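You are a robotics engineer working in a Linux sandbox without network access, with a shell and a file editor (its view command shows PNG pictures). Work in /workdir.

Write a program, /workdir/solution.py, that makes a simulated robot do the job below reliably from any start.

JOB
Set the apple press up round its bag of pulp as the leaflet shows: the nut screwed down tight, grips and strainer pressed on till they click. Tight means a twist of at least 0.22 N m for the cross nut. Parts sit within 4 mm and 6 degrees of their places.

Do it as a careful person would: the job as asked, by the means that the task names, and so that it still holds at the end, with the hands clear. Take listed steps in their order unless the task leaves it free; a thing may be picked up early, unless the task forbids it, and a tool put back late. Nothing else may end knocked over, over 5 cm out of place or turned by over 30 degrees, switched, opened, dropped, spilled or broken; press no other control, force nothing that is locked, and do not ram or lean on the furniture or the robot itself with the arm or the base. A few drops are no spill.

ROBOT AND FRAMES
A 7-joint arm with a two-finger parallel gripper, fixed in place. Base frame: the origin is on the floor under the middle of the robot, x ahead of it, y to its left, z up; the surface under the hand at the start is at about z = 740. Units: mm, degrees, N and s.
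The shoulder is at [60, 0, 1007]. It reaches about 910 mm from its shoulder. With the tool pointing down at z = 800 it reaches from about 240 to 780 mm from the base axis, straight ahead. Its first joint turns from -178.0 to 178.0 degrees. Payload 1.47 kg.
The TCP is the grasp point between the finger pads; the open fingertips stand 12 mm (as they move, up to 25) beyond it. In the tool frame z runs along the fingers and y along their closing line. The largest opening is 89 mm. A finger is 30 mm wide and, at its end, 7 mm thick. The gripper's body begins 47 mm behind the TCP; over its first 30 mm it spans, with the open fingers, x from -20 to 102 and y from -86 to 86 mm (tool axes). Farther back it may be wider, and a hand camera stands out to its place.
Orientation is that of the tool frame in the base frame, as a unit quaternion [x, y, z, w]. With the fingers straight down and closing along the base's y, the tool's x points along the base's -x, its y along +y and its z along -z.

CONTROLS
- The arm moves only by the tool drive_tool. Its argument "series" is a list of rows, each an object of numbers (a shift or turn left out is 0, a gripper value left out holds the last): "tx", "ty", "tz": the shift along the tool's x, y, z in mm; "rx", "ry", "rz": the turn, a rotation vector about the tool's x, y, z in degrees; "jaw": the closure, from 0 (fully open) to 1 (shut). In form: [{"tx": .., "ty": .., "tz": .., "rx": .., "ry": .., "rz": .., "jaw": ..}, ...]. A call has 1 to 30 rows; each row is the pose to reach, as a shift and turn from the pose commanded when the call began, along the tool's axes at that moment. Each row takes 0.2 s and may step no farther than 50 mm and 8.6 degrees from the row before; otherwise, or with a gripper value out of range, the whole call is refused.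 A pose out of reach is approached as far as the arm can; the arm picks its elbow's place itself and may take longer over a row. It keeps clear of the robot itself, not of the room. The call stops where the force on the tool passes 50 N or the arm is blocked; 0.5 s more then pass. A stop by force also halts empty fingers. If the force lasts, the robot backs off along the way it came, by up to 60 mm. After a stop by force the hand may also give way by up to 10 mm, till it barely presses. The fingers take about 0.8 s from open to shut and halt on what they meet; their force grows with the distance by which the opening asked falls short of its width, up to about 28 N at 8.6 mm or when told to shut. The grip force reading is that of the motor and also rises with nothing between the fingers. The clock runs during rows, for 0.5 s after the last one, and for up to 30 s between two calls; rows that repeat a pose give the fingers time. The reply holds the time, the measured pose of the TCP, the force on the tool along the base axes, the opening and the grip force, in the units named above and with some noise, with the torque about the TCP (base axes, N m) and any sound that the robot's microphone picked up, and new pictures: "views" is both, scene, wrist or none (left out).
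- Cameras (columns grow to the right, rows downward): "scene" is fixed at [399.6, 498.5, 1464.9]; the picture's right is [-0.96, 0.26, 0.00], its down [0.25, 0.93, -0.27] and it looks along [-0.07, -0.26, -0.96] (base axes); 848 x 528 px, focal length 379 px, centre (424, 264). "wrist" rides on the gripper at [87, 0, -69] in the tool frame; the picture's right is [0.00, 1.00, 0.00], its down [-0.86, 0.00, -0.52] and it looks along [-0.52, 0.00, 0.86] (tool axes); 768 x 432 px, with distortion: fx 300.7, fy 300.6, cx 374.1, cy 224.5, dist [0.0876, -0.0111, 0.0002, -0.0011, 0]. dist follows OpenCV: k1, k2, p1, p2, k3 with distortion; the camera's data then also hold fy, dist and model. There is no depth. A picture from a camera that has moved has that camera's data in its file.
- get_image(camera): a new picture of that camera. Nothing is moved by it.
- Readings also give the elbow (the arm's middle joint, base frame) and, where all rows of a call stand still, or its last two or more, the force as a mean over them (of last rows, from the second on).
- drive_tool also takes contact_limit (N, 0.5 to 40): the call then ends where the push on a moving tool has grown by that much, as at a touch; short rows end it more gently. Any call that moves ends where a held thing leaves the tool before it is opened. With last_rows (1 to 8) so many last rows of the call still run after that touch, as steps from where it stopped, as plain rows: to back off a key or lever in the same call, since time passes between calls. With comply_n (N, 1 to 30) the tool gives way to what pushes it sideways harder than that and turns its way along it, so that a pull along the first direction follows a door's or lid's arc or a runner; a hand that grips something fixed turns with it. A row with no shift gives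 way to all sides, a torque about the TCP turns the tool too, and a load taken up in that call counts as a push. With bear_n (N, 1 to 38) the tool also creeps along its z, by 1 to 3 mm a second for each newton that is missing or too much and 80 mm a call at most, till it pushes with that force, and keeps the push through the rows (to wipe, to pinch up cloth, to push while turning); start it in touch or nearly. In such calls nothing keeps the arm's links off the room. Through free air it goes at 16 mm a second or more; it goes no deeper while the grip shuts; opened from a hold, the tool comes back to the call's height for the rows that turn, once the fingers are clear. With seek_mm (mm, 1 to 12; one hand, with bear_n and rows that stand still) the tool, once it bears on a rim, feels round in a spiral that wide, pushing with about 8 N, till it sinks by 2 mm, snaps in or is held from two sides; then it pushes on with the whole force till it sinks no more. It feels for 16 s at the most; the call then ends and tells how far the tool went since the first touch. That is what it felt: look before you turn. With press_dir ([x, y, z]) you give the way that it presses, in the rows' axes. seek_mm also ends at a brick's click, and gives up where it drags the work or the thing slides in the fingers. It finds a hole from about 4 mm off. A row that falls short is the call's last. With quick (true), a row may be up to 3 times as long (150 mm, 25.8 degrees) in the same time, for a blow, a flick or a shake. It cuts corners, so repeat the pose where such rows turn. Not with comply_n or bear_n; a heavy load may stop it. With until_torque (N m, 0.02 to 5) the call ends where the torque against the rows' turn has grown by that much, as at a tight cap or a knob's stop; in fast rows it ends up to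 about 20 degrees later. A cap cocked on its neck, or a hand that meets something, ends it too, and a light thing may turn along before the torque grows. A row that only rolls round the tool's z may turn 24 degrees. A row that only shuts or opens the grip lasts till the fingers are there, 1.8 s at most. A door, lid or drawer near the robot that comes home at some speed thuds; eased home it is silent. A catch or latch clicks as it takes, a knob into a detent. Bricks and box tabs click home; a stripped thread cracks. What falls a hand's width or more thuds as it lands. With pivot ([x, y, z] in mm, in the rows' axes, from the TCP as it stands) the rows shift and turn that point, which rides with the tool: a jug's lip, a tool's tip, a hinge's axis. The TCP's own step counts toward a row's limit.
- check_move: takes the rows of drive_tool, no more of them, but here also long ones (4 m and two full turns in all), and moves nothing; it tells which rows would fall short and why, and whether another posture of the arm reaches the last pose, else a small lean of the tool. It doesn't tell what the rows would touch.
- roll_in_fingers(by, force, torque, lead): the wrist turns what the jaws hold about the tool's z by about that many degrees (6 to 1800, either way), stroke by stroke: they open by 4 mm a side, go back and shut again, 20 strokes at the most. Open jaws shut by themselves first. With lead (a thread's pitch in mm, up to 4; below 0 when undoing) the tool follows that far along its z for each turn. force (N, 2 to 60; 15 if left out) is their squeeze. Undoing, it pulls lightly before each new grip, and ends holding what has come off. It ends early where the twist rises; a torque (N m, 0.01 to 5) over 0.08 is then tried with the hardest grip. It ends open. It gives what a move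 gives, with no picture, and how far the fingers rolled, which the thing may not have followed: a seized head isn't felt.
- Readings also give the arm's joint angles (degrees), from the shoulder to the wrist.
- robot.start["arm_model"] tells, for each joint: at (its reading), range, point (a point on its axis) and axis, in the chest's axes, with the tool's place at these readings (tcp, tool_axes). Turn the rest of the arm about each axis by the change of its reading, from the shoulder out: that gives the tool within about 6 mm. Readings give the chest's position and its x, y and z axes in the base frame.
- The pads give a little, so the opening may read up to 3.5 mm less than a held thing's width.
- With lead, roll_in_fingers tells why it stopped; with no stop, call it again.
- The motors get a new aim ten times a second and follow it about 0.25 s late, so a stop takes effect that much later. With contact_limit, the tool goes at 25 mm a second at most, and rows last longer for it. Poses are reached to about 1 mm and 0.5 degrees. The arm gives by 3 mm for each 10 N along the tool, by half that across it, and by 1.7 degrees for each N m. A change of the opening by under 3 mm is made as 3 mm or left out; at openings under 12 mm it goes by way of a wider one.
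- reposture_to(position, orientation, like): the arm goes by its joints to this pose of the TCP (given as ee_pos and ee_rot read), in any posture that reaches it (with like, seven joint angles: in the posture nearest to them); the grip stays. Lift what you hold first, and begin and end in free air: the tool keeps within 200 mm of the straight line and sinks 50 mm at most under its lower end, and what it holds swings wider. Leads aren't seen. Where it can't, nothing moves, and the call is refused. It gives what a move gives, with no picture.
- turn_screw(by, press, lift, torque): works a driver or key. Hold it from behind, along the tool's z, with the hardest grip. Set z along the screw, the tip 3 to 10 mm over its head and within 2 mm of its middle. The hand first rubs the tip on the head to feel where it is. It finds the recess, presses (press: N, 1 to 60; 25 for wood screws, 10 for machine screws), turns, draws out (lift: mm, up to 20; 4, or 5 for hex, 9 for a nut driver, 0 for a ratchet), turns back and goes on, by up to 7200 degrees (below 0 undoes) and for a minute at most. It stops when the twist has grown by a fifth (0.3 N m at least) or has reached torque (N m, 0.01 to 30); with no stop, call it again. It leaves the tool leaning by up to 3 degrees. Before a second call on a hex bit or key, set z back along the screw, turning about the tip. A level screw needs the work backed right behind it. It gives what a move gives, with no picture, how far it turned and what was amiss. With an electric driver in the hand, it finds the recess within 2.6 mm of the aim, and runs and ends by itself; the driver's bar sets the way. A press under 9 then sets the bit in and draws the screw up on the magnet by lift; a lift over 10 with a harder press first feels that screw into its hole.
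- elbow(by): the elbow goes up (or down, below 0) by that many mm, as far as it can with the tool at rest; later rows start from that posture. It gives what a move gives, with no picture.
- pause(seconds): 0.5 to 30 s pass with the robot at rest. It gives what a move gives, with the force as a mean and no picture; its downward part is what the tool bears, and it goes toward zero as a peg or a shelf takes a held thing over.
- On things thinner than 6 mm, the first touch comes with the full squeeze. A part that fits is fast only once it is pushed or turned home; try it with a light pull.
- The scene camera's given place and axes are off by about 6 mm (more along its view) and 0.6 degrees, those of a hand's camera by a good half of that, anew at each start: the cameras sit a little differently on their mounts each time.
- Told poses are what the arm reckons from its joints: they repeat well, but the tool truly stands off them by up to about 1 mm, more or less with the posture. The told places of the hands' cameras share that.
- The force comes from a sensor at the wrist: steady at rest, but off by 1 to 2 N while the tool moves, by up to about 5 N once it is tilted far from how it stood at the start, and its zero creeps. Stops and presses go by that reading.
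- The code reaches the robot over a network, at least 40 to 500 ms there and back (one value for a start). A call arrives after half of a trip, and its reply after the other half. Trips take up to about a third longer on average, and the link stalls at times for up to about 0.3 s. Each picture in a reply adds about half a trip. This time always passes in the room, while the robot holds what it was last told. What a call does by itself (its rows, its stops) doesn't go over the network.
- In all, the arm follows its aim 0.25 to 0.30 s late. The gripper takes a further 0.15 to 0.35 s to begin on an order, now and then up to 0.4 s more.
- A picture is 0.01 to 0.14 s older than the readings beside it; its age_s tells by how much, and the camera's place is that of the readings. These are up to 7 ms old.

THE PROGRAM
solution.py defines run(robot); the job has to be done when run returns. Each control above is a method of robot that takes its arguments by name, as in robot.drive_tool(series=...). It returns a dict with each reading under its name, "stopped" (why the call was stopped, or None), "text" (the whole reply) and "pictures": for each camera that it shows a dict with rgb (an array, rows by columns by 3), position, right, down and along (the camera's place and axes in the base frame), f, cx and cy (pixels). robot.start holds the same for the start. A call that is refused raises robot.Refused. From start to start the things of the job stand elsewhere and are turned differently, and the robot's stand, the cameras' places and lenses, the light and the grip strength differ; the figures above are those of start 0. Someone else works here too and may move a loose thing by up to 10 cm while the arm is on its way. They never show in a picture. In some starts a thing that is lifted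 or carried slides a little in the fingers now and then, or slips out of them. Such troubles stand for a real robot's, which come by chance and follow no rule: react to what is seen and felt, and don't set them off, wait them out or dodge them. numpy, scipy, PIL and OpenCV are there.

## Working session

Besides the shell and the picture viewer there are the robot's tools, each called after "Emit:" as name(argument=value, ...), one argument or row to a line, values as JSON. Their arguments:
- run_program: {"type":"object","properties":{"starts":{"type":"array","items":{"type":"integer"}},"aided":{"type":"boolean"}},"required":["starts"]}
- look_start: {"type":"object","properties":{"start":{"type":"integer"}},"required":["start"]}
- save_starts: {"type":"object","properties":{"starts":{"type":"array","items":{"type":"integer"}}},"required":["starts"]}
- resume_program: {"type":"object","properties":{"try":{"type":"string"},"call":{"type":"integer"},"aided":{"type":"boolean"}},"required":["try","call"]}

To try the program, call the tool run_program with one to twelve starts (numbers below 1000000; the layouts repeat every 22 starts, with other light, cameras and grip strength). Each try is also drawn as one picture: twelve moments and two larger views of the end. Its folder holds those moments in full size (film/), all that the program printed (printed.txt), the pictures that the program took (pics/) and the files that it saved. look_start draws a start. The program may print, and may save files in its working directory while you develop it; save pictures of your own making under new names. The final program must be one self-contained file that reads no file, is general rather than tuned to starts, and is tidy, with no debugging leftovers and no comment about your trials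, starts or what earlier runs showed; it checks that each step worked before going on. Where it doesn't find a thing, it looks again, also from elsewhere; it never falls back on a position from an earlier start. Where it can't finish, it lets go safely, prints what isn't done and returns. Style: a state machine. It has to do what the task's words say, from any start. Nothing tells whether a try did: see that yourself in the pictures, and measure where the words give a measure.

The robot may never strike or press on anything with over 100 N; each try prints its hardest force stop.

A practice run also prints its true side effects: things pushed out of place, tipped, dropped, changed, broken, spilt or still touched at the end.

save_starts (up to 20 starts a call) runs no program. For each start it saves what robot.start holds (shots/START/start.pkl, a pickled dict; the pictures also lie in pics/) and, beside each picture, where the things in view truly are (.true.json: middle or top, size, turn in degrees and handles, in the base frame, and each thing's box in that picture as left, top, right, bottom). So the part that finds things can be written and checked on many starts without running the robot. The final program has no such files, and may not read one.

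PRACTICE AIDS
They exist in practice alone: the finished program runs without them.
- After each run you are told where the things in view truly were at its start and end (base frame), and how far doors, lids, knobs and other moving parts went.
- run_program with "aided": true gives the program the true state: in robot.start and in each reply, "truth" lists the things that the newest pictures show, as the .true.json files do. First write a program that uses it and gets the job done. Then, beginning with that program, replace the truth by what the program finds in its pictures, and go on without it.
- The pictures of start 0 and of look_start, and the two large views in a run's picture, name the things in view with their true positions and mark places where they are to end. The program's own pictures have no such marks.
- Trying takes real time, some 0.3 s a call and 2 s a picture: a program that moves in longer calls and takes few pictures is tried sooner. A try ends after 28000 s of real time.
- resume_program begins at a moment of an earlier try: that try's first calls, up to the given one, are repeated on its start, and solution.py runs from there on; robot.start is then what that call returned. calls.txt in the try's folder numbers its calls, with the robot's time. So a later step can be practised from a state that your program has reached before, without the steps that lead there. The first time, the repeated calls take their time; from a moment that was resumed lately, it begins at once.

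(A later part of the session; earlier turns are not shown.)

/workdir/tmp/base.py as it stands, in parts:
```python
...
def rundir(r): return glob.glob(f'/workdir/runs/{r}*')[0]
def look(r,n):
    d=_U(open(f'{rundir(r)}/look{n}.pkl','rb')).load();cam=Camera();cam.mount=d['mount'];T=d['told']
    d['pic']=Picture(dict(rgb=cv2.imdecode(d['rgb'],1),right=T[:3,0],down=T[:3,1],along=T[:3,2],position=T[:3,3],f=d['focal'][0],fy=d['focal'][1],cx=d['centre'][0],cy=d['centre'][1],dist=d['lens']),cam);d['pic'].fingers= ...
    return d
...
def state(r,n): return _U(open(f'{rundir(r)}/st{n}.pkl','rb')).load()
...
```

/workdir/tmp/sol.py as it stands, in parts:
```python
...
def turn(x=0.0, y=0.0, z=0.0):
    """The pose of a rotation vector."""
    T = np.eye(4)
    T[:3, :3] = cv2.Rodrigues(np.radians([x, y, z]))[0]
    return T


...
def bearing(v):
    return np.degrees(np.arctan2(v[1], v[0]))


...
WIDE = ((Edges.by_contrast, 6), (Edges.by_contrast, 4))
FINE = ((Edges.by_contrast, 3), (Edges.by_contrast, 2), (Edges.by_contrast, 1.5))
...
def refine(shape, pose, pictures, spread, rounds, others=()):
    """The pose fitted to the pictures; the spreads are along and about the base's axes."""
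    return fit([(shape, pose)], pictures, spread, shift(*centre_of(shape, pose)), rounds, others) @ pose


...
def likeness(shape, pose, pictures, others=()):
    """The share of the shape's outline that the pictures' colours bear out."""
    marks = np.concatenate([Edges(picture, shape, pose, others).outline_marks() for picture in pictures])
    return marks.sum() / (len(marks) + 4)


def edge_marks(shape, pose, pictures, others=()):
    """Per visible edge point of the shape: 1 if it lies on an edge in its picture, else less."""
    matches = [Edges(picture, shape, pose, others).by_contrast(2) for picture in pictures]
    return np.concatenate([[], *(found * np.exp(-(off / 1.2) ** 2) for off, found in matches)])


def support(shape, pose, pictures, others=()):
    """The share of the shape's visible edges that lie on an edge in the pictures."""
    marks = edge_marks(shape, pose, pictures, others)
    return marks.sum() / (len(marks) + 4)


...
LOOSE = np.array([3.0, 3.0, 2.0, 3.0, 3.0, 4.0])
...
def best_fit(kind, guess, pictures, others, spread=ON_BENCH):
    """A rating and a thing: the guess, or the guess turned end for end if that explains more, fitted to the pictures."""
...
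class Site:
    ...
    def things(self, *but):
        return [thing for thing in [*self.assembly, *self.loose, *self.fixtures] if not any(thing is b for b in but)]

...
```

View /workdir/tmp/a.png

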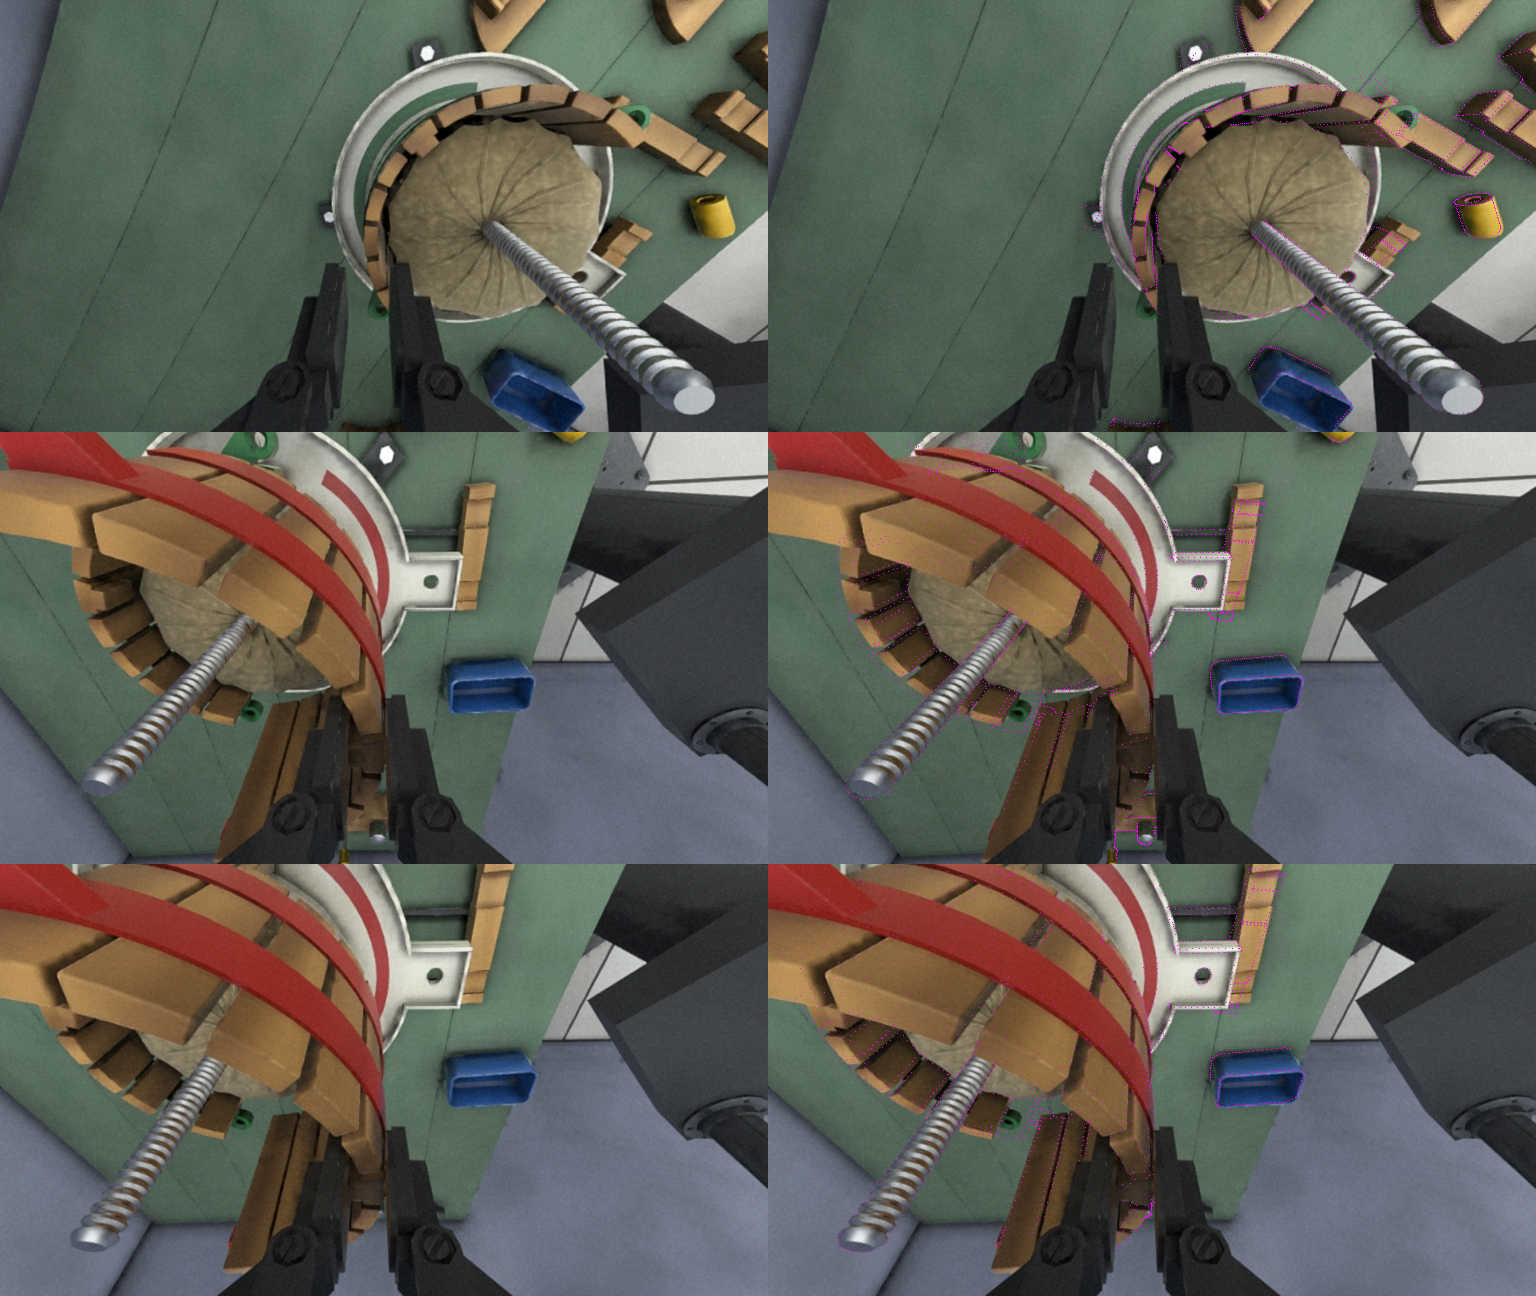

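```bash
cd /workdir && cat src/d_finding.py
```

```text
# ---------------------------------------------------------------- finding things

ON_BENCH = np.array([8.0, 8.0, 0.5, 0.3, 0.3, 8.0])
NEARLY = np.array([2.0, 2.0, 0.5, 0.3, 0.3, 2.0])
IN_HAND = np.array([2.0, 0.5, 2.0, 1.0, 2.0, 1.2])
SLIGHTLY = np.array([1.5, 1.5, 0.0, 0.0, 0.0, 0.7])
LOOSE = np.array([3.0, 3.0, 2.0, 3.0, 3.0, 4.0])
ANYHOW = np.array([5.0, 5.0, 5.0, 6.0, 6.0, 6.0])
STOCK = {"green half": 1, "red half": 1, "rack": 1, "half plate": 2, "block": 6, "thrust plate": 1, "dish": 1,
         "nut": 1, "pin": 2, "strainer": 1, "grip": 2}
SHINY = ("nut", "strainer", "dish")  # These take on the colours round them.


class TopView:
    """Pictures laid over each other as seen from above, in a window of a frame on the bench."""
    CELL = 3.0

    def __init__(self, pictures, frame, low, high, known=()):
        self.pictures, self.frame, self.layers = pictures, frame, {}
        self.grid = np.dstack(np.meshgrid(*[np.arange(a, b, self.CELL) for a, b in zip(low, high)]))
        self.free = [picture.uncovered(known) for picture in pictures]
        bench, seen = self.views(BENCH, 0.0)
        self.bare = 2 * (bench * seen).max(0) - seen.max(0)

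    def views(self, colour, z):
        """For each picture: where the level z shows this colour, and where it shows at all."""
        points = apply(self.frame, np.dstack([self.grid, np.full(self.grid.shape[:2], z)]))
        places = [picture.project(points) for picture in self.pictures]
        return (np.array([sample(picture.mask([colour]), at) for picture, at in zip(self.pictures, places)]),
                np.array([sample(free, at) for free, at in zip(self.free, places)]))

    def share(self, colour, z):
        """How well the pictures agree on a colour at a level."""
        if (colour, z) not in self.layers:
            shown, seen = self.views(colour, z)
            self.layers[colour, z] = (shown * seen).sum(0) / (seen.sum(0) + 0.2)
        return self.layers[colour, z]

    def largest_patch(self, cells, narrowest):
        """The places of the largest patch of these cells, without its narrow parts."""
        size = int(narrowest / self.CELL)
        cells = cv2.morphologyEx(cells.astype(np.uint8), cv2.MORPH_OPEN, np.ones((size, size), np.uint8))
        count, labels, stats, _ = cv2.connectedComponentsWithStats(cells)
        return self.grid[labels == (1 + stats[1:, cv2.CC_STAT_AREA].argmax() if count > 1 else -1)]

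    def stencils(self, shape, rest):
        """Pairs of a layer and the stencil that a shape in this resting pose would fill in it."""
        count = int(shape.radius / self.CELL) + 6
        side = np.arange(-count, count + 1) * self.CELL
        floor = level(np.dstack(np.meshgrid(side, side)).reshape(-1, 2), 0)
        share, colours = shape.first_hit(apply(inverse(rest), 8000 * UP), apply(inverse(rest), floor))
        heights = np.where(share < 1, 8000 * (1 - share), -1).reshape(len(side), -1)
        colours, covered = colours.reshape(heights.shape), heights > 0
        bands = np.floor((heights.max() - heights) / max(7, heights.max() / 8))
        groups = [covered & (colours == colour) & (bands == band) for colour in shape.palette for band in range(9)]
        groups = [group for group in groups if group.sum() > 0.025 * covered.sum()]
        total = sum(np.sqrt(group.sum()) for group in groups)
        pairs = [(self.share(colours[group][0], round(heights[group].mean())), group / np.sqrt(group.sum()) / total)
                 for group in groups]
        away = cv2.distanceTransform((~covered).astype(np.uint8), cv2.DIST_L2, 3) * self.CELL
        rim = (away > 3) & (away < 13)
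        return pairs + [(self.bare, 0.25 * (rim / rim.sum() - covered / covered.sum()))]

    def guesses(self, shape, rest, count):
        """The likeliest poses of a shape that rests so, best first."""
        pairs = self.stencils(shape, rest)
        size = len(pairs[0][1])
        yaws = np.arange(0, 360, np.clip(np.degrees(6 / shape.radius), 4, 12))
        scores = np.zeros((len(yaws), *self.bare.shape), np.float32)
        for score, yaw in zip(scores, yaws):
            spin = cv2.getRotationMatrix2D((size // 2, size // 2), -yaw, 1)
            for layer, stencil in pairs:
                score += cv2.filter2D(layer, -1, cv2.warpAffine(stencil.astype(np.float32), spin, (size, size)),
                                      borderType=cv2.BORDER_CONSTANT)
        poses, top = [], scores.max()
        while len(poses) < count and scores.max() > max(0.6 * top, 0.4):
            k, row, column = np.unravel_index(scores.argmax(), scores.shape)
            poses.append(self.frame @ shift(*self.grid[row, column]) @ turn(z=yaws[k]) @ rest)
            near = length(self.grid - self.grid[row, column]) < max(16, 0.5 * shape.radius)
            scores[:, near] *= (np.abs(wrap(2 * (yaws - yaws[k]))) > 60)[:, None]
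        return poses


class News:
    """What a picture shows that the known things don't account for."""

    def __init__(self, picture, site):
        self.picture, self.blurred = picture, {}
        known, eye, floor = [*site.things(), *picture.fingers], picture.pose[:3, 3], site.bench_z
        grid = np.dstack(np.meshgrid(*[np.arange(1, size, 3) for size in picture.size]))
        ends = picture.on_level(grid, floor)
        share, colours = first_met(known, eye, ends)
        colours[(share >= 1) & ~site.on_bench(ends, 6).ravel()] = PAPER
        self.heights, self.colours = (cv2.resize(np.float32(values).reshape(grid.shape[:2]), picture.size.tolist(), None, 0, 0, cv2.INTER_NEAREST)
                                      for values in (eye[2] + np.minimum(share, 1) * (floor - eye[2]), colours))
        old = np.uint8(self.colours == PAPER)
        for thing in known:
            seen = Edges(picture, *thing, [other for other in known if other is not thing])
            for pixel, along in zip(seen.pixels + 0.5, seen.normals[:, ::-1] * [3, -3]):
                cv2.line(old, np.int32(pixel - along).tolist(), np.int32(pixel + along).tolist(), 1, 3)
        smooth = cv2.GaussianBlur(picture.rgb, (0, 0), 0.8)
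        doubled = ((cv2.Sobel(smooth, -1, 1, 0) + 1j * cv2.Sobel(smooth, -1, 0, 1)) ** 2).sum(2)
        self.edges = doubled / (np.abs(doubled) + 3800) * (1 - 0.85 * old)

    def layers(self, palette, blur):
        """Per pixel: a vote for a thing of these colours, the new edges by their doubled angle, and the known height."""
        if (*palette, blur) not in self.blurred:
            alike = [*palette, PAPER] + [WHITE, DARK] * (STEEL in palette) + [CLOTH] * (WOOD in palette)
            match, old = self.picture.mask(palette), cv2.dilate(np.float32(np.isin(self.colours, alike)), np.ones((5, 5), np.uint8))
            votes = match * (1 - 0.9 * old) - (1 - match) * (1 - 0.6 * (self.picture.colours != self.colours))
            layers = np.dstack([votes, self.edges.real * np.sqrt(blur), self.edges.imag * np.sqrt(blur)])
            self.blurred = {(*palette, blur): np.dstack([cv2.GaussianBlur(np.float32(layers), (0, 0), blur), self.heights])}
        return self.blurred[(*palette, blur)]

    def at(self, points, palette, blur):
        """For a two-dimensional array of points: their pixels, and the votes and edges there unless they are hidden."""
        pixels = self.picture.project(points)
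        values = sample(self.layers(palette, blur), pixels)
        values *= values[..., 3:] < points[..., 2:] + 6
        return pixels, values[..., 0], values[..., 1] + 1j * values[..., 2]


class Hunt:
    """Seeks a part that may lie any way and on anything: it tries many poses, and improves the best step by step."""
    # Per round: the share of the first poses that is kept, the size of a step, and the blur of the pictures.
    ROUNDS = ((0.1, 9, 3), (0.05, 7, 3), (0.03, 5, 3), (0.02, 4, 2), (0.015, 3, 2), (0.01, 2, 1.5), (0.007, 1.5, 1.5), (0.005, 1, 1.5))

    def __init__(self, kind, news, bench):
        self.kind, self.shape, self.news, self.bench, self.random = kind, SHAPES[kind], news, bench, np.random.default_rng(0)
        odds = 1 + 2.0 * self.shape.sharp
        self.index = self.random.choice(len(odds), 110, False, odds / odds.sum())
        self.coloured = np.isin(self.shape.colours[self.index], [*self.shape.palette, -1])
        self.spread = np.linalg.inv(np.cov(self.shape.points[self.index].T))
        self.spread /= np.trace(self.spread) / 3

    def merits(self, poses, blur=1.5):
        """For each pose, how well the shape fills new patches of its colours and lies along new edges."""
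        if len(poses) > 1000:
            return np.concatenate([self.merits(batch, blur) for batch in batches(poses)])
        shape, index, total = self.shape, self.index, 0
        turns, sharp = poses[:, :3, :3].transpose(0, 2, 1), shape.sharp[index]
        points = (shape.points[index] - unit(shape.normals[index].sum(1))) @ turns + poses[:, None, :3, 3]
        for news in self.news:
            pixels, votes, edges = news.at(points, shape.palette, blur)
            along = unit(news.picture.project(points + shape.tangents[index] @ turns) - pixels) @ [1, 1j]
            eyes = unit(np.einsum("nij,nj->ni", turns, news.picture.pose[:3, 3] - points.mean(1)))
            facing = np.einsum("mkj,nj->knm", shape.normals[index], eyes)
            shown = np.where(sharp, facing.max(0) > 0, (facing.max(0) > -0.4) & (facing.min(0) < 0.4))
            area = np.sqrt(np.einsum("ni,ij,nj->n", eyes, self.spread, eyes))
            total += area * (votes[:, self.coloured].mean(1) - 1.5 * ((edges * along.conj() ** 2).real * shown).sum(1) / (shown.sum(1) + 5))
        return total / len(self.news)

    def scattered(self, low, high, count=10000):
        """Poses, turned any way, that touch the likely spots in a box of the bench's frame."""
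        shape, random = self.shape, self.random
        spots = apply(self.bench, random.uniform(low, high, (800, 500, 3)))
        votes = np.concatenate([sum(news.at(batch, shape.palette, 1.5)[1] for news in self.news) for batch in batches(spots, 100)]).ravel()
        spots = spots.reshape(-1, 3)[np.argsort(-votes - random.gumbel(0, 0.3, len(votes)))[:1500]]
        poses = np.tile(np.eye(4), (count, 1, 1))
        poses[:, :3, :3] = Rotation.from_quat(random.normal(size=(count, 4))).as_matrix()
        anchors = random.choice(shape.points[self.index[self.coloured]], count)
        poses[:, :3, 3] = random.choice(spots, count) - np.einsum("nij,nj->ni", poses[:, :3, :3], anchors)
        return poses

    def shaken(self, poses, size, copies, on_bench):
        """Copies of each pose, all but the first moved at random by about this much; none reaches into the bench."""
        steps = self.random.normal(size=(len(poses) * copies, 6)) * np.repeat([size, 100 * size / self.shape.radius], 3)
        steps *= self.random.uniform(0.2, 1, (len(steps), 1))
        steps[::copies] = 0
        poses = np.repeat(poses, copies, 0) @ about(self.shape.balance, nudges(steps))
        heights = self.shape.lowest(poses[:, 2, :3]) + poses[:, 2, 3] - self.bench[2, 3]
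        poses[:, 2, 3] -= heights if on_bench else np.minimum(heights, 0)
        return poses

    def improved(self, poses, count, on_bench):
        """The best poses that come of these, unlike each other."""
        total, chosen, poses = len(poses), [], self.shaken(poses, 0, 1, on_bench)
        merits = self.merits(poses, 3)
        for share, size, blur in self.ROUNDS:
            young = self.shaken(poses[np.argsort(-merits)[:int(share * total)]], size, 10, on_bench)
            merits = self.merits(young, blur).reshape(-1, 10)
            poses, merits = young[10 * np.arange(len(merits)) + merits.argmax(1)], merits.max(1)
        for pose in poses[np.argsort(-merits)]:
            if all(length(apply(pose - other, self.shape.corners)).max() > 8 for other in chosen):
                chosen.append(pose)
        return chosen[:count]

    def look_alikes(self, pose, on_bench):
        """The best poses near this one, and near this one turned over in each way."""
        flips = [about(self.shape.balance, turn(*angles)) for angles in [(0, 0, 0), (90, 0, 0), *180 * np.eye(3)]]
        return [found for flip in flips for found in self.improved(self.shaken([pose @ flip], 12, 1500, on_bench), 3, on_bench)]


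def nearest(pictures, point, count=4):
    """The pictures that show a point best."""
    def cost(picture):
        pixel = picture.project(point)
        return length(picture.pose[:3, 3] - point) + 0.4 * length(pixel - picture.centre) + 1e3 * ~picture.holds(pixel)
    return sorted(pictures, key=cost)[:count]


def overlap(thing, other):
    """Whether two things reach well into each other."""
    if thing.kind in RACK_SEATS and getattr(other, "kind", None) == "rack":
        return False
    for (shape, pose), (body, place) in ((thing, other), (other, thing)):
        cores = [0.5 * (corners + corners.mean(0)) for corners, _ in shape.solids]
        if (body.distance(apply(inverse(place) @ pose, np.vstack(cores))) < -2.5).mean() > 0.06:
            return True
    return False


def in_view(thing, picture, others):
    """Whether a picture has most of a thing in it, unhidden."""
    corners = apply(thing.pose, 0.8 * thing.shape.corners + 0.2 * thing.shape.middle)
    unhidden = first_met([*picture.fingers, *others], picture.pose[:3, 3], corners)[0] >= 1
    return (unhidden & picture.holds(picture.project(corners), 10)).mean() > 0.6


def rate(thing, pictures, others):
    """How well the pictures' colours and edges bear a thing out, from 0 to 1."""
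    edges = support(*thing, pictures, others)
    return max(np.sqrt(likeness(*thing, pictures, others) * edges), 0.9 * edges if thing.kind in SHINY else edges - 0.2)


def in_fingers(shape, guess, pads, picture, rounds, others):
    """The pose of a held part, fitted from a guess.  A pin sways on its short head, and its shaft shows faintly."""
    pose = fit([(shape, guess)], [picture], IN_HAND, pads, rounds, others) @ guess
    if shape is SHAPES["pin"]:
        angles = box(np.arange(-8, 8.1, 0.4), np.arange(-6, 6.1, 0.5), (0,))
        axes = np.array([np.cross(pads[:3, 1], pose[:3, 2]), pads[:3, 1], pose[:3, 2]])
        sways = [about(pose[:3, 3] + 98 * pose[:3, 2], turn(*angle @ axes)) for angle in angles]
        pose = best_of(shape, pose, sways, (angles ** 2).sum(1) / 2500, picture, others)
        pose = fit([(shape, pose)], [picture], (1, 0.5, 1, 1, 1.5, 0.3), pads, FINE[1:], others) @ pose
    return pose


def best_fit(kind, guess, pictures, others, spread=ON_BENCH):
    """A rating and a thing: the guess, or the guess turned end for end if that explains more, fitted to the pictures."""
    centre = centre_of(SHAPES[kind], guess)
    pictures, rated = nearest(pictures, centre), []
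    flips = (0, 180) if kind in ("grip", "strainer", "nut") and abs(guess[2, 2]) < 0.7 else (0,)
    for flip, first in itertools.product(flips, (COARSE, WIDE) if kind in (*SHINY, "grip") else (COARSE,)):
        pose = about(centre, turn(z=flip)) @ guess
        thing = Thing(kind, refine(SHAPES[kind], pose, pictures, spread, first + FINE, others))
        rated.append((rate(thing, pictures, others), thing))
    return max(rated, key=lambda pair: pair[0] ** 2 * edge_marks(*pair[1], pictures, others).sum())


class Site:
    """What is known of the bench: the press, what stands round it, and where the parts are."""
    LIKELY = 0.42

    def __init__(self, press, pictures, shoulder):
        self.press, self.spindle, self.loose, self.fitted = press, Thing("spindle", press.pose), [], []
        self.fixtures = [(FEET, press.pose)]
        view = TopView(pictures, press.pose, (-700, -850), (700, 850), self.assembly)
        bench = view.largest_patch(view.bare > 0.5, 15)
        if len(bench) < 5000:
            raise Trouble("the bench isn't in view")
        self.low, self.high = np.percentile(bench, [0.2, 99.8], axis=0)
        inside = ((view.grid > self.low) & (view.grid < self.high)).all(-1)
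        hidden = view.largest_patch(inside & (view.bare < -0.5), 130)
        if len(hidden):
            foot = hidden[ConvexHull(hidden).vertices]
            leaflet = np.r_[level(foot, 0), level(foot + [140, 0], 270)]
            self.fixtures.append((Shape([(leaflet, PAPER)], step=12), press.pose))
        (front, right), (back, left) = self.low, self.high
        walls = [box((back, back + 300), (-900, 900), (0, 900)), box((-900, 900), (left, left + 300), (0, 900)),
                 box((front, back), (right - 400, right - 130), (0, 300))]
        self.bounds = [(Shape([(wall, WHITE)], step=100), press.pose) for wall in walls]
        self.bounds.append((Shape([(lathe((75, -400), (75, 60)), WHITE)], step=20), shift(*shoulder)))

    @property
    def bench_z(self):
        return self.press.pose[2, 3]

    @property
    def assembly(self):
        return [self.press, self.spindle, *self.fitted]

    @property
    def top(self):
        """The height of the highest part, or of the bag."""
        return max(self.bench_z + BAG_Z, *(thing.heights.max() for thing in [self.press, *self.fitted, *self.loose]))

    def things(self, *but):
        return [thing for thing in [*self.assembly, *self.loose, *self.fixtures] if not any(thing is b for b in but)]

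    def on_bench(self, points, margin):
        """Whether points are over the bench, that far from its edges."""
        spots = apply(inverse(self.press.pose), points)[..., :2]
        return np.minimum(spots - self.low, self.high - spots).min(-1) > margin

    def on_press(self, part):
        """Whether a part lies on the press or in the dish's guide rather than free on the bench."""
        x, y, z = apply(inverse(self.press.pose), part.centre)
        return np.hypot(x, y) < 160 and z > 60 or part.kind == "dish" and np.hypot(x - DISH_X, y) < 15

    def settled(self, part):
        """The pose in which a part that was let go over the bench comes to rest; its own if it is on something else."""
        if self.on_press(part) or any(thing.kind == "rack" and gap(part, thing) < 1 for thing in self.loose):
            return part.pose
        rest = resting(part.shape, -part.pose[2, :3])
        spin = part.pose[:3, :3] @ rest[:3, :3].T
        return shift(*part.centre[:2], self.bench_z) @ turn(z=bearing(spin[:2, 0] + [spin[1, 1], -spin[0, 1]])) @ rest

    def refresh(self, things, picture, drift):
        """Measures anew those of these things that a picture shows well: a part may shift as the next goes on."""
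        for thing in things:
            others, before = [(shape, drift @ pose) for shape, pose in self.things(thing)], drift @ thing.pose
            guess, least = drift @ self.press.pose @ thing.seat, max(0.4, support(thing.shape, before, [picture], others) - 0.02)
            if thing.kind == "nut":
                angles = np.arange(-30, 30.1, 0.5)
                guess = best_of(thing.shape, before, [about(before[:3, 3], turn(z=a)) for a in angles], np.abs(angles) / 600, picture, others)
            rating, pose = best_refined(thing.shape, [before, guess], [picture], SLIGHTLY, WIDE[1:] + FINE, others)
            if len(Edges(picture, thing.shape, pose, others).points) > 30 and rating > least:
                thing.pose = inverse(drift) @ pose
            for grip in [part for part in self.fitted if part.kind == "grip" and thing.kind == "nut"]:
                grip.pose = thing.pose @ grip.seat

    def find_again(self, part, picture):
        """Measures a part on the bench anew, where it was or, if it has been moved, near by.  Gives its rating."""
        others = self.things(part)
        rated = [best_fit(part.kind, part.pose, [picture], others)]
        rest = resting(part.shape, -part.pose[2, :3])
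        if rated[0][0] < 0.65 and part.kind not in RACK_SEATS:
            middle = apply(inverse(self.press.pose), part.centre)[:2]
            view = TopView([picture], self.press.pose, middle - 200, middle + 200, others)
            for guess in view.guesses(part.shape, rest, 2):
                rating, thing = best_fit(part.kind, guess, [picture], others)
                rated.append((rating - 0.1 - any(overlap(thing, other) for other in others), thing))
        rating, seen = max(rated, key=lambda pair: pair[0])
        part.pose = seen.pose
        return rating

    def missing(self, kind):
        return STOCK[kind] - sum(thing.kind == kind for thing in self.loose + self.fitted)

    def review(self, pictures, around, least):
        """The loose things near a point that the pictures should show and don't bear out."""
        gone = []
        for thing in self.loose:
            others = self.things(thing)
            clear = [picture for picture in pictures if length(thing.centre - around) < 220 and in_view(thing, picture, others)]
            if clear and thing.kind != "rack" and best_fit(thing.kind, thing.pose, clear, others, NEARLY)[0] < least:
                gone.append(thing)
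        return gone

    def lying(self, kind, rests, pictures, low, high):
        """Ratings and things for the missing ones of a kind: in the rack, or in these resting poses in a window of the bench."""
        known = self.things()
        view = TopView(pictures, self.press.pose, low, high, known)
        guesses = [pose for rest in rests for pose in view.guesses(SHAPES[kind], rest, 2 * self.missing(kind) + 2)]
        guesses += [rack.pose @ shift(x, 0, RACK_SEATS[kind]) for rack in self.loose for x in RACK_HOLES
                    if rack.kind == "rack" and kind in RACK_SEATS]
        return [best_fit(kind, pose, pictures, known) for pose in guesses]

    def take_stock(self, pictures):
        """Finds the missing things that lie on the bench in their usual ways."""
        for kind in filter(self.missing, STOCK):
            rated = self.lying(kind, RESTS[kind][:USUAL_SIDES.get(kind, 1)], pictures, self.low, self.high)
            for rating, thing in sorted(rated, key=lambda pair: -pair[0]):
                if rating > self.LIKELY and self.missing(kind) and not any(overlap(thing, other) for other in self.things()):
                    self.loose.append(thing)

    def hunt(self, kind, pictures, around=None, guesses=()):
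        """Ratings and things for a missing part, however it lies, around a point or anywhere; the likeliest first."""
        low, high, known = self.low - 20, self.high + 20, self.things()
        if around is not None:
            middle = np.clip(apply(inverse(self.press.pose), around)[:2], low, high)
            low, high = np.maximum(low, middle - 260), np.minimum(high, middle + 260)
        hunt, found = Hunt(kind, [News(picture, self) for picture in pictures], self.press.pose), []

        def add(rated, bonus=0.0):
            for rating, thing in rated:
                if kind == "block" and thing.pose[2, 2] < 0:
                    thing.pose = thing.pose @ about(thing.shape.middle, turn(x=180))
                lowest = thing.heights.min() - self.bench_z
                if lowest > -5 and (lowest < 5 or any(gap(thing, other) < 6 for other in known)) and not any(overlap(thing, other) for other in known):
                    marks, merit = edge_marks(*thing, pictures, known).sum(), hunt.merits(thing.pose[None])[0]
                    found.append(((rating + bonus) ** 2 * marks * max(merit + 0.2, 0.01), rating, thing))
                    thing.note = np.array([found[-1][0], rating, marks, merit, lowest, bonus])
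            found.sort(key=lambda entry: -entry[0])

        def fitted(poses):
            return [best_fit(kind, pose, pictures, known, ANYHOW) for pose in poses]
        add(self.lying(kind, RESTS[kind], pictures, low, high), 0.02)
        add(fitted([*guesses, *hunt.improved(hunt.scattered([*low, 0], [*high, hunt.shape.radius]), 10, True)]))
        if (low < 60).all() and (high > -60).all():
            add(fitted(hunt.improved(hunt.scattered([-170, -130, TRAY_Z], [130, 130, 320]), 10, False)))
        if found and around is not None:
            add(fitted(hunt.look_alikes(found[0][2].pose, found[0][2].heights.min() < self.bench_z + 3)))
            add([best_fit(kind, self.settled(found[0][2]), pictures, known)], 0.02)
        return [entry[1:] for entry in found]
```

```bash
cd /workdir && sed -n 95,280p src/c_pictures.py
```

```text
def sample(image, pixels):
    """The image's values at a two-dimensional array of pixel places."""
    if not pixels.size:
        return np.zeros(pixels.shape[:2] + image.shape[2:])
    return cv2.remap(image, np.ascontiguousarray(pixels, np.float32), None, cv2.INTER_LINEAR)


def first_met(things, eye, points):
    """For the rays from the eye through the points: the share of the way at which each first meets one of the
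    things, each (shape, pose), and the colour that it meets.  Rays that meet none go on to the bench."""
    share, colours = np.full(len(points), np.inf), np.full(len(points), BENCH)
    for shape, pose in things:
        back = inverse(pose)
        origin, targets = apply(back, eye), apply(back, points)
        for near in batches(np.flatnonzero(length(np.cross(unit(targets - origin), shape.middle - origin)) < shape.radius)):
            met, colour = shape.first_hit(origin, targets[near])
            nearer = met < share[near]
            share[near[nearer]], colours[near[nearer]] = met[nearer], colour[nearer]
    return share, colours


class Edges:
    """The edges of a shape that a picture can show past other things, each (shape, pose)."""

    def __init__(self, picture, shape, pose, others=()):
        self.picture, eye = picture, picture.pose[:3, 3]
        local_eye = apply(inverse(pose), eye)
        facing = np.einsum("nkj,nj->nk", shape.normals, unit(local_eye - shape.points))
        outline = (facing.min(1) <= 0) & (facing.max(1) > 0)
        index = np.flatnonzero(outline | shape.sharp & (facing.min(1) > 0.2))
        index = index[picture.holds(picture.project(apply(pose, shape.points[index])), 4)]
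        outward = np.cross(shape.tangents[index], shape.points[index] - local_eye)
        outward = unit(outward * np.sign((outward * shape.normals[index].sum(1)).sum(1) + 1e-9)[:, None])
        beside = outline[index] * 2.5 * length(shape.points[index] - local_eye) / picture.focal[0]
        lifted = shape.points[index] + 0.3 * unit(shape.normals[index].sum(1)) + outward * beside[:, None]
        share, behind = first_met([(shape, pose), *picture.fingers, *others], eye, apply(pose, lifted))
        seen = share >= 1
        index = index[seen]
        self.points, self.colours = shape.points[index], shape.colours[index]
        self.pixels = picture.project(apply(pose, self.points))
        along = unit(picture.project(apply(pose, self.points + 0.5 * shape.tangents[index])) - self.pixels)
        self.normals = along[:, ::-1] * [1, -1]
        moved = picture.project(apply(pose, self.points + 0.5 * outward[seen])) - self.pixels
        self.normals[(self.normals * moved).sum(1) < 0] *= -1
        self.outline = outline[index]
        self.standing_out = self.outline & np.isin(self.colours, shape.palette) & ~np.isin(behind[seen], shape.palette)
        self.palette = shape.palette

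    def profiles(self, image, offsets):
        """The image along each normal, smoothed a little along the edge."""
        line = self.pixels[:, None] + self.normals[:, None] * offsets[None, :, None]
        side = (self.normals[:, ::-1] * [1, -1])[:, None]
        return sum(sample(image, line + k * side) for k in (-1, 0, 1)) / 3

    def by_colour(self, reach):
        """How far along each normal the shape's colours end, and where that is found."""
        offsets = np.arange(-reach - 2.0, reach + 2.01)
        values = self.profiles(self.picture.mask(self.palette), offsets)
        off, found = best_peaks(values[:, :-2] - values[:, 2:], offsets[1:-1], reach, 0.3)
        return off, found & self.standing_out

    def by_contrast(self, reach):
        """How far along each normal the picture has an edge, and where one is found."""
        offsets = np.arange(-reach - 1.0, reach + 1.01, 0.5)
        values = self.profiles(self.picture.rgb, offsets)
        return best_peaks(length(values[:, 3:] - values[:, :-3]), (offsets[3:] + offsets[:-3]) / 2, reach, 12.0)

    def outline_marks(self):
        """Per outline point: 1 if the shape's colour is inside it and not outside, else less."""
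        inside, outside = self.profiles(self.picture.mask(self.palette), np.array([-2.0, 2.5]))[self.standing_out].T
        return inside * (1 - outside)


def best_peaks(strength, offsets, reach, floor):
    """Per row, the offset of the peak that is strongest for its distance, and whether there is one."""
    middle = strength[:, 1:-1]
    peak = (middle >= strength[:, :-2]) & (middle > strength[:, 2:]) & (middle > floor)
    merit = peak * np.sqrt(np.abs(middle)) * np.exp(-(offsets[1:-1] / reach) ** 2)
    k, rows = merit.argmax(1) + 1, np.arange(len(strength))
    before, at, after = strength[rows, k - 1], strength[rows, k], strength[rows, k + 1]
    fine = 0.5 * (after - before) / np.maximum(2 * at - before - after, 1e-6)
    return offsets[k] + np.clip(fine, -0.5, 0.5) * (offsets[1] - offsets[0]), peak.any(1)


COARSE = ((Edges.by_colour, 12), (Edges.by_colour, 7), (Edges.by_colour, 4))
WIDE = ((Edges.by_contrast, 6), (Edges.by_contrast, 4))
FINE = ((Edges.by_contrast, 3), (Edges.by_contrast, 2), (Edges.by_contrast, 1.5))


def sight_fingers(pictures, tool, opening):
    """Shifts the camera's mount till the open fingers, dark in all the pictures, show where they are.
    The tool's pose is that of the last picture."""
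    picture, grey = pictures[-1], np.median([picture.rgb.mean(2) for picture in pictures], axis=0).astype(np.float32)
    rows = np.array([np.r_[point + [0, opening / 2, 0], outward] for a, b, outward in FINGER_OUTLINE
                     for point in np.linspace(a, b, 3 + int(length(np.subtract(a, b)) / 1.5))])
    rows = np.r_[rows, rows * [1, -1, 1, 1, -1, 1]]
    points, outward = apply(tool, rows[:, :3]), rows[:, 3:] @ tool[:3, :3].T
    for step, count in ((1.0, 8), (0.4, 4), (0.1, 5), (0.03, 4)):
        steps = step * np.arange(-count, count + 1)
        shifts = box(steps, steps, 2 * steps)
        moved, across = points - (shifts @ picture.pose[:3, :3].T)[:, None], max(step, 0.4) * outward
        contrast = sample(grey, picture.project(moved + across)) - sample(grey, picture.project(moved - across))
        picture.camera.mount = picture.camera.mount @ shift(*shifts[np.sqrt(np.maximum(contrast, 0) + 2).sum(1).argmax()])


def fit(things, pictures, spread, frame, rounds, others=(), camera=None):
    """The rigid motion that lays the things' edges on those in the pictures.  It is sought in the given frame,
    with the spreads as its likely size.  With a camera, the turn of its mount about the fingers is fitted too."""
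    spread = np.r_[spread, (0.3, 0.3, 0.3) if camera else ()]
    free, x = np.flatnonzero(spread), np.zeros(len(spread))
    mount = camera.mount if camera else None

    def motion(values):
        if camera:
            camera.mount = mount @ about(FINGERS_IN_VIEW, turn(*values[6:]))
        return frame @ nudge(values) @ inverse(frame)

    def residuals(values):
        moved = motion(values)
        return np.concatenate([((picture.project(apply(moved, points)) - targets) * normals).sum(1)
                               for picture, points, targets, normals in pairs])

    for search, reach in rounds:
        pairs, moved = [], motion(x)
        placed = [(shape, moved @ pose) for shape, pose in things]
        for picture, (k, (shape, pose)) in itertools.product(pictures, enumerate(things)):
            edges = Edges(picture, *placed[k], [*placed[:k], *placed[k + 1:], *others])
            off, found = search(edges, reach)
            targets = edges.pixels + edges.normals * off[:, None]
            pairs.append((picture, apply(pose, edges.points[found]), targets[found], edges.normals[found]))
        if sum(len(pair[1]) for pair in pairs) < 10:
            break
        miss = residuals(x)
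        slopes = np.array([(residuals(x + 0.01 * np.eye(len(x))[k]) - miss) / 0.01 for k in free]).T
        step, prior = np.zeros(len(free)), 1 / spread[free] ** 2
        for scale in (0.6, 0.4, 0.3, 0.25, 0.25):
            weight = 0.3 / (1 + ((miss + slopes @ step) / (scale * reach)) ** 2)
            step = -np.linalg.solve(slopes.T @ (slopes * weight[:, None]) + np.diag(prior),
                                    slopes.T @ (weight * miss) + prior * x[free])
        x[free] += step
    return motion(x)


def centre_of(shape, pose):
    return apply(pose, shape.middle)


def refine(shape, pose, pictures, spread, rounds, others=()):
    """The pose fitted to the pictures; the spreads are along and about the base's axes."""
    return fit([(shape, pose)], pictures, spread, shift(*centre_of(shape, pose)), rounds, others) @ pose


def best_of(shape, pose, motions, costs, picture, others):
    """The pose after that one of many small motions which lays most of the shape's edges on contrasts, for its cost."""
    edges, poses = Edges(picture, shape, pose, others), np.array(motions) @ pose
    if not len(edges.points):
        return pose
    pixels, smooth = picture.project(np.array([apply(one, edges.points) for one in poses])), cv2.GaussianBlur(picture.rgb, (0, 0), 0.6)
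    contrast = length(sample(smooth, pixels + 1.2 * edges.normals) - sample(smooth, pixels - 1.2 * edges.normals))
    return poses[(np.sqrt(np.minimum(contrast / 30, 1)).mean(1) - costs).argmax()]


def likeness(shape, pose, pictures, others=()):
    """The share of the shape's outline that the pictures' colours bear out."""
    marks = np.concatenate([Edges(picture, shape, pose, others).outline_marks() for picture in pictures])
    return marks.sum() / (len(marks) + 4)


def edge_marks(shape, pose, pictures, others=()):
    """Per visible edge point of the shape: 1 if it lies on an edge in its picture, else less."""
    matches = [Edges(picture, shape, pose, others).by_contrast(2) for picture in pictures]
    return np.concatenate([[], *(found * np.exp(-(off / 1.2) ** 2) for off, found in matches)])


def support(shape, pose, pictures, others=()):
    """The share of the shape's visible edges that lie on an edge in the pictures."""
    marks = edge_marks(shape, pose, pictures, others)
    return marks.sum() / (len(marks) + 4)


def best_refined(shape, guesses, pictures, spread, rounds, others):
    """The support and pose of that guess which the pictures' edges bear out best once it is fitted to them."""
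    poses = [refine(shape, guess, pictures, spread, rounds, others) for guess in guesses]
    return max(((support(shape, pose, pictures, others), pose) for pose in poses), key=lambda pair: pair[0])
```

```bash
cd /workdir/tmp && cat > t1.py <<'E'
from base import *
r='035_start122'
st=state(r,81) if os.path.exists(f'{rundir(r)}/st81.pkl') else None
d=look(r,85);site=d['site'];part=[t for t in site.loose if t.kind=='green half'][0]
print([ (t['centre'],t['yaw']) for t in d['truth'] if 'green' in t['name']], part.centre, bearing(part.pose[:2,0])-90)
others=site.things(part)
for ns in ((69,73,77,81),(85,)):
    pics=[look(r,n)['pic'] for n in ns]
    for a in (-32.6,-16.3,0,16.3,32.6):
        rating,t=best_fit('green half',part.pose@turn(z=a),pics,others)
        print(ns,a,round(rating,2),round(support(*t,pics,others),2),round(likeness(*t,pics,others),2),round(edge_marks(*t,pics,others).sum()),t.centre,bearing(t.pose[:2,0])-90)
for n in (94,98,102,107,115):
    d=look(r,n);site=d['site'];pics=[d['pic']]
    part=d['held'] or [t for t in site.loose+site.fitted if t.kind=='green half'][0]
    pose=d['tool']@d['hold'] if d['held'] else d['drift']@part.pose
    others=[(s,d['drift']@p) for s,p in site.things(part)]
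    for a in (-16.3,0,16.3):
        p=refine(part.shape,pose@turn(z=a),pics,LOOSE,WIDE+FINE,others)
        print(n,a,round(support(part.shape,p,pics,others),2),round(likeness(part.shape,p,pics,others),2),round(edge_marks(part.shape,p,pics,others).sum()))
E
OMP_NUM_THREADS=1 python3 t1.py; cd ..; sed -n '/def basket_half/,/^def [a-z]*_[a-z]*(/p' src/b_parts.py | head -40; grep -n "half" src/b_parts.py
```

```text
[([256.0, 382.0, 792.0], -27.0)] [245.78 384.48 791.45] -10.26487152172696
(69, 73, 77, 81) -32.6 0.46 0.58 0.37 1784 [265.23 374.71 791.67] -42.98937645966297
(69, 73, 77, 81) -16.3 0.61 0.67 0.55 2099 [256.22 380.96 791.54] -26.615126532488937
(69, 73, 77, 81) 0 0.47 0.57 0.38 1791 [245.78 384.45 791.49] -10.258677364263917
(69, 73, 77, 81) 16.3 0.41 0.52 0.32 1622 [234.72 384.87 791.45] 5.973522529370811
(69, 73, 77, 81) 32.6 0.37 0.48 0.29 1482 [224.   382.18 791.42] 22.18420004897135
(85,) -32.6 0.42 0.51 0.34 329 [265.37 374.42 791.49] -42.775133087030646
(85,) -16.3 0.63 0.71 0.56 455 [256.25 380.99 791.31] -26.66505656124191
(85,) 0 0.51 0.67 0.39 377 [245.84 384.54 791.35] -10.37133055499838
(85,) 16.3 0.44 0.5 0.38 279 [234.37 384.44 791.27] 5.171998223333276
(85,) 32.6 0.44 0.44 0.43 234 [223.62 381.91 791.2 ] 21.545822426772688
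94 -16.3 0.56 0.48 251
94 0 0.56 0.33 213
94 16.3 0.47 0.26 181
98 -16.3 0.29 0.1 127
98 0 0.32 0.1 122
98 16.3 0.3 0.04 113
102 -16.3 0.63 0.35 290
102 0 0.65 0.23 262
102 16.3 0.56 0.18 220
107 -16.3 0.65 0.41 273
107 0 0.65 0.29 254
107 16.3 0.6 0.22 217
115 -16.3 0.72 0.46 414
115 0 0.68 0.35 345
115 16.3 0.66 0.31 319
56:    bevel, depth, half = 1.2, 4.0, (-11, 11)
58:    solids = [box((-reach, reach), half, (low + depth * underneath, high - depth))]
59:    solids += [np.r_[box((a, b), half, (foot, high - bevel)), box((a + bevel, b - bevel), half, (low, high))]
65:            marks.append((box((side * at,), half, (z,)), unit(np.multiply(normal, (side, 1, 1)))))
69:def half_plate_shape():
97:    "green half": basket_shape(GREEN, 76.0),
98:    "red half": basket_shape(RED, 86.8),
101:    "half plate": half_plate_shape(),
132:HALVES = ("green half", "red half")
134:SIDES = {"green half": BASKET_SIDES, "red half": BASKET_SIDES, "half plate": [-UP, (1, 0, 1), (-1, 0, 1), UP, (-1, 0, 0.1)],
```

```bash
cd /workdir && ./lg 035_start116 150 262 800
```

```text
grasp #151: | grasp 18.50 18.80 [-0.30 -0.24 0.15 -0.24 0.20 0.09] [0.20 -1.00 -0.10]
lift #156: | lifted 18.50 [0.20 -0.80 -0.90] [0.16 0.01 0.03] | look 159 | hold 0.63 0 [-0.2 0.1 -0.7 -0.4 3.3 -0.1]
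carry #159: | drive_tool.heard: thud | INJECT pin far=345 at [572.2 353.8 835.5] press [37.2 305.8 96.1] | TROUBLE it left the fingers
search #166: | look 170 | look 174 | look 178 | look 182 | hunt pin [574.6 348.2 759.5] [491. 349. 746.] [-1.   -0.    0.07] [267.42   0.64 320.16   1.73  -0.07   0.02] [491. 349. 746.] [-1.   -0.    0.07] [263.09   0.64 317.61   1.73  -0.04   0.02] | searched [] | ADOPT pin [491.0 349.0 745.8] up [-1.00 -0.00 0.07] tilt 86 TRUE [491.0, 349.0, 746.0] tilt 86 z [731.0, 762.0]
plan #182: | plan pin fit it 4.00 [491.0 349.0 745.8] [-0.5 0.0 90.1] [-0.87 -0.50]
approach #182: | look 186 | seen 0.57 [-0.57 0.18 -0.02]
grasp #186: | grasp 18.90 18.80 [-0.36 -0.01 0.40 -0.01 -0.04 0.33] [0.30 -0.90 0.10]
lift #191: | lifted 18.90 [0.10 -1.00 -0.40] [0.17 0.02 0.06] | look 194 | hold 0.48 0.06 [1.7 -0.2 1.7 1.5 -21.9 -0.8]
carry #194: | low way 70
line_up #197: | look 198 | hold 0.62 0 [0.3 -0.1 0.8 1.0 -1.0 -1.3] | press [-0.23 0.45 0.38 -0.06 -0.00 0.03] | frame [-0.47 -0.14 0.00 0.00 0.00 0.00] [-0.19 0.13 -0.00 0.00 0.00 0.00] | look 202 | hold 0.49 0.06 [0.6 0.0 2.1 0.9 -12.1 -0.7] | press [-0.47 0.79 0.33 0.01 0.00 0.06] | frame [-0.51 -0.04 0.00 0.00 0.00 0.00] [-0.04 0.09 -0.00 0.00 0.00 0.00] | look 206 | hold 0.62 0.03 [0.5 0.1 1.9 1.0 -9.3 -0.9] | press [-0.56 0.96 0.10 -0.00 -0.01 0.06] | frame [-0.52 0.04 0.00 0.00 0.00 0.00] [-0.01 0.08 0.00 0.00 0.00 0.00]
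lower #207: | lowered 0 1.46 True [0.00 0.00]
inspect #210: | look 211 | press [-0.9 2.0 0.0 -0.1 -0.1 -0.0] | placed 0.37 [-1.0 -0.7 0.2 -0.3 0.1 0.0] | TROUBLE it isn't seen in its place
search #213: | look 217 | look 220 | look 223 | look 226 | hunt pin [535.0 -52.7 889.0] [537. -58. 869.] [0.04 0.02 1.  ] [ 50.98   0.66 212.73   0.32  78.78   0.02] [537. -58. 869.] [0.04 0.02 1.  ] [ 46.95   0.65 211.12   0.32  78.85   0.  ] | searched [] | ADOPT pin [536.9 -58.0 869.3] up [0.04 0.02 1.00] tilt 3 TRUE [536.0, -65.0, 869.0] tilt 9 z [817.0, 922.0]
plan #226: | plan pin fit it 2.27 [536.9 -58.0 869.3] [4.0 -6.9 87.0] [-0.00 -1.00]
approach #226: | look 229 | press [-1.1 0.6 0.9 -0.1 0.1 -0.1] | seen 0.48 [-0.55 0.61 0.17]
grasp #229: | grasp 18.50 18.80 [-0.12 0.28 -0.35 -0.24 -0.11 0.00] [0.00 -1.00 -0.30]
lift #233: | lifted 18.50 [-0.20 -1.00 -0.90] [0.18 -0.04 0.03] | look 236 | hold 0.64 0 [1.5 0.2 1.2 -3.8 3.2 -0.0]
carry #236: | low way 26
line_up #237: | look 238 | hold 0.70 0 [1.0 0.0 0.5 -4.2 4.7 0.1] | press [-0.68 0.66 1.00 -0.15 0.02 0.01] | frame [-2.0 0.8 0.0 0.0 0.0 0.0] [-1.1 0.5 0.0 0.0 0.0 0.0]
lower #241: | lowered 0 1.40 True [0.00 0.00]
inspect #244: | look 245 | press [0.07 -0.05 -0.39 -0.00 0.07 -0.24] | placed 0.62 [1.0 -2.5 -0.4 0.2 0.5 -0.0]
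plan #245: | plan half plate fit it 2.59 [607.5 -177.8 757.8] [38.0 -13.1 24.1] [0.50 -0.87]
approach #245: | look 249 | seen 0.81 [0.12 -0.24 0.17]
grasp #249: | grasp 21.80 22.00 [-0.18 0.21 -0.02 -0.20 -0.08 0.09] [0.00 -0.70 -0.10]
lift #254: | lifted 21.80 [-0.1 -0.6 -1.5] [0.10 -0.03 0.06] | look 257 | hold 0.81 0.03 [0.57 -0.03 0.02 -0.03 -0.00 -0.06]
carry #257: | low way 32
line_up #259: | look 260 | hold 0.69 0 [-0.7 -0.1 0.4 0.0 1.4 -0.0] | press [0.8 0.1 1.2 -0.1 -0.1 0.3] | frame [-0.33 -0.00 -0.00 0.00 0.00 0.20] [0.00 0.00 0.00 0.00 0.00 0.00] | look 264 | hold 0.74 0 [0.53 -0.09 0.18 -0.07 -0.02 -0.02] | press [0.78 0.41 0.99 -0.05 -0.07 0.21] | frame [-0.33 -0.00 -0.00 0.00 0.00 0.20] [0.00 0.00 0.00 0.00 0.00 0.00]
```

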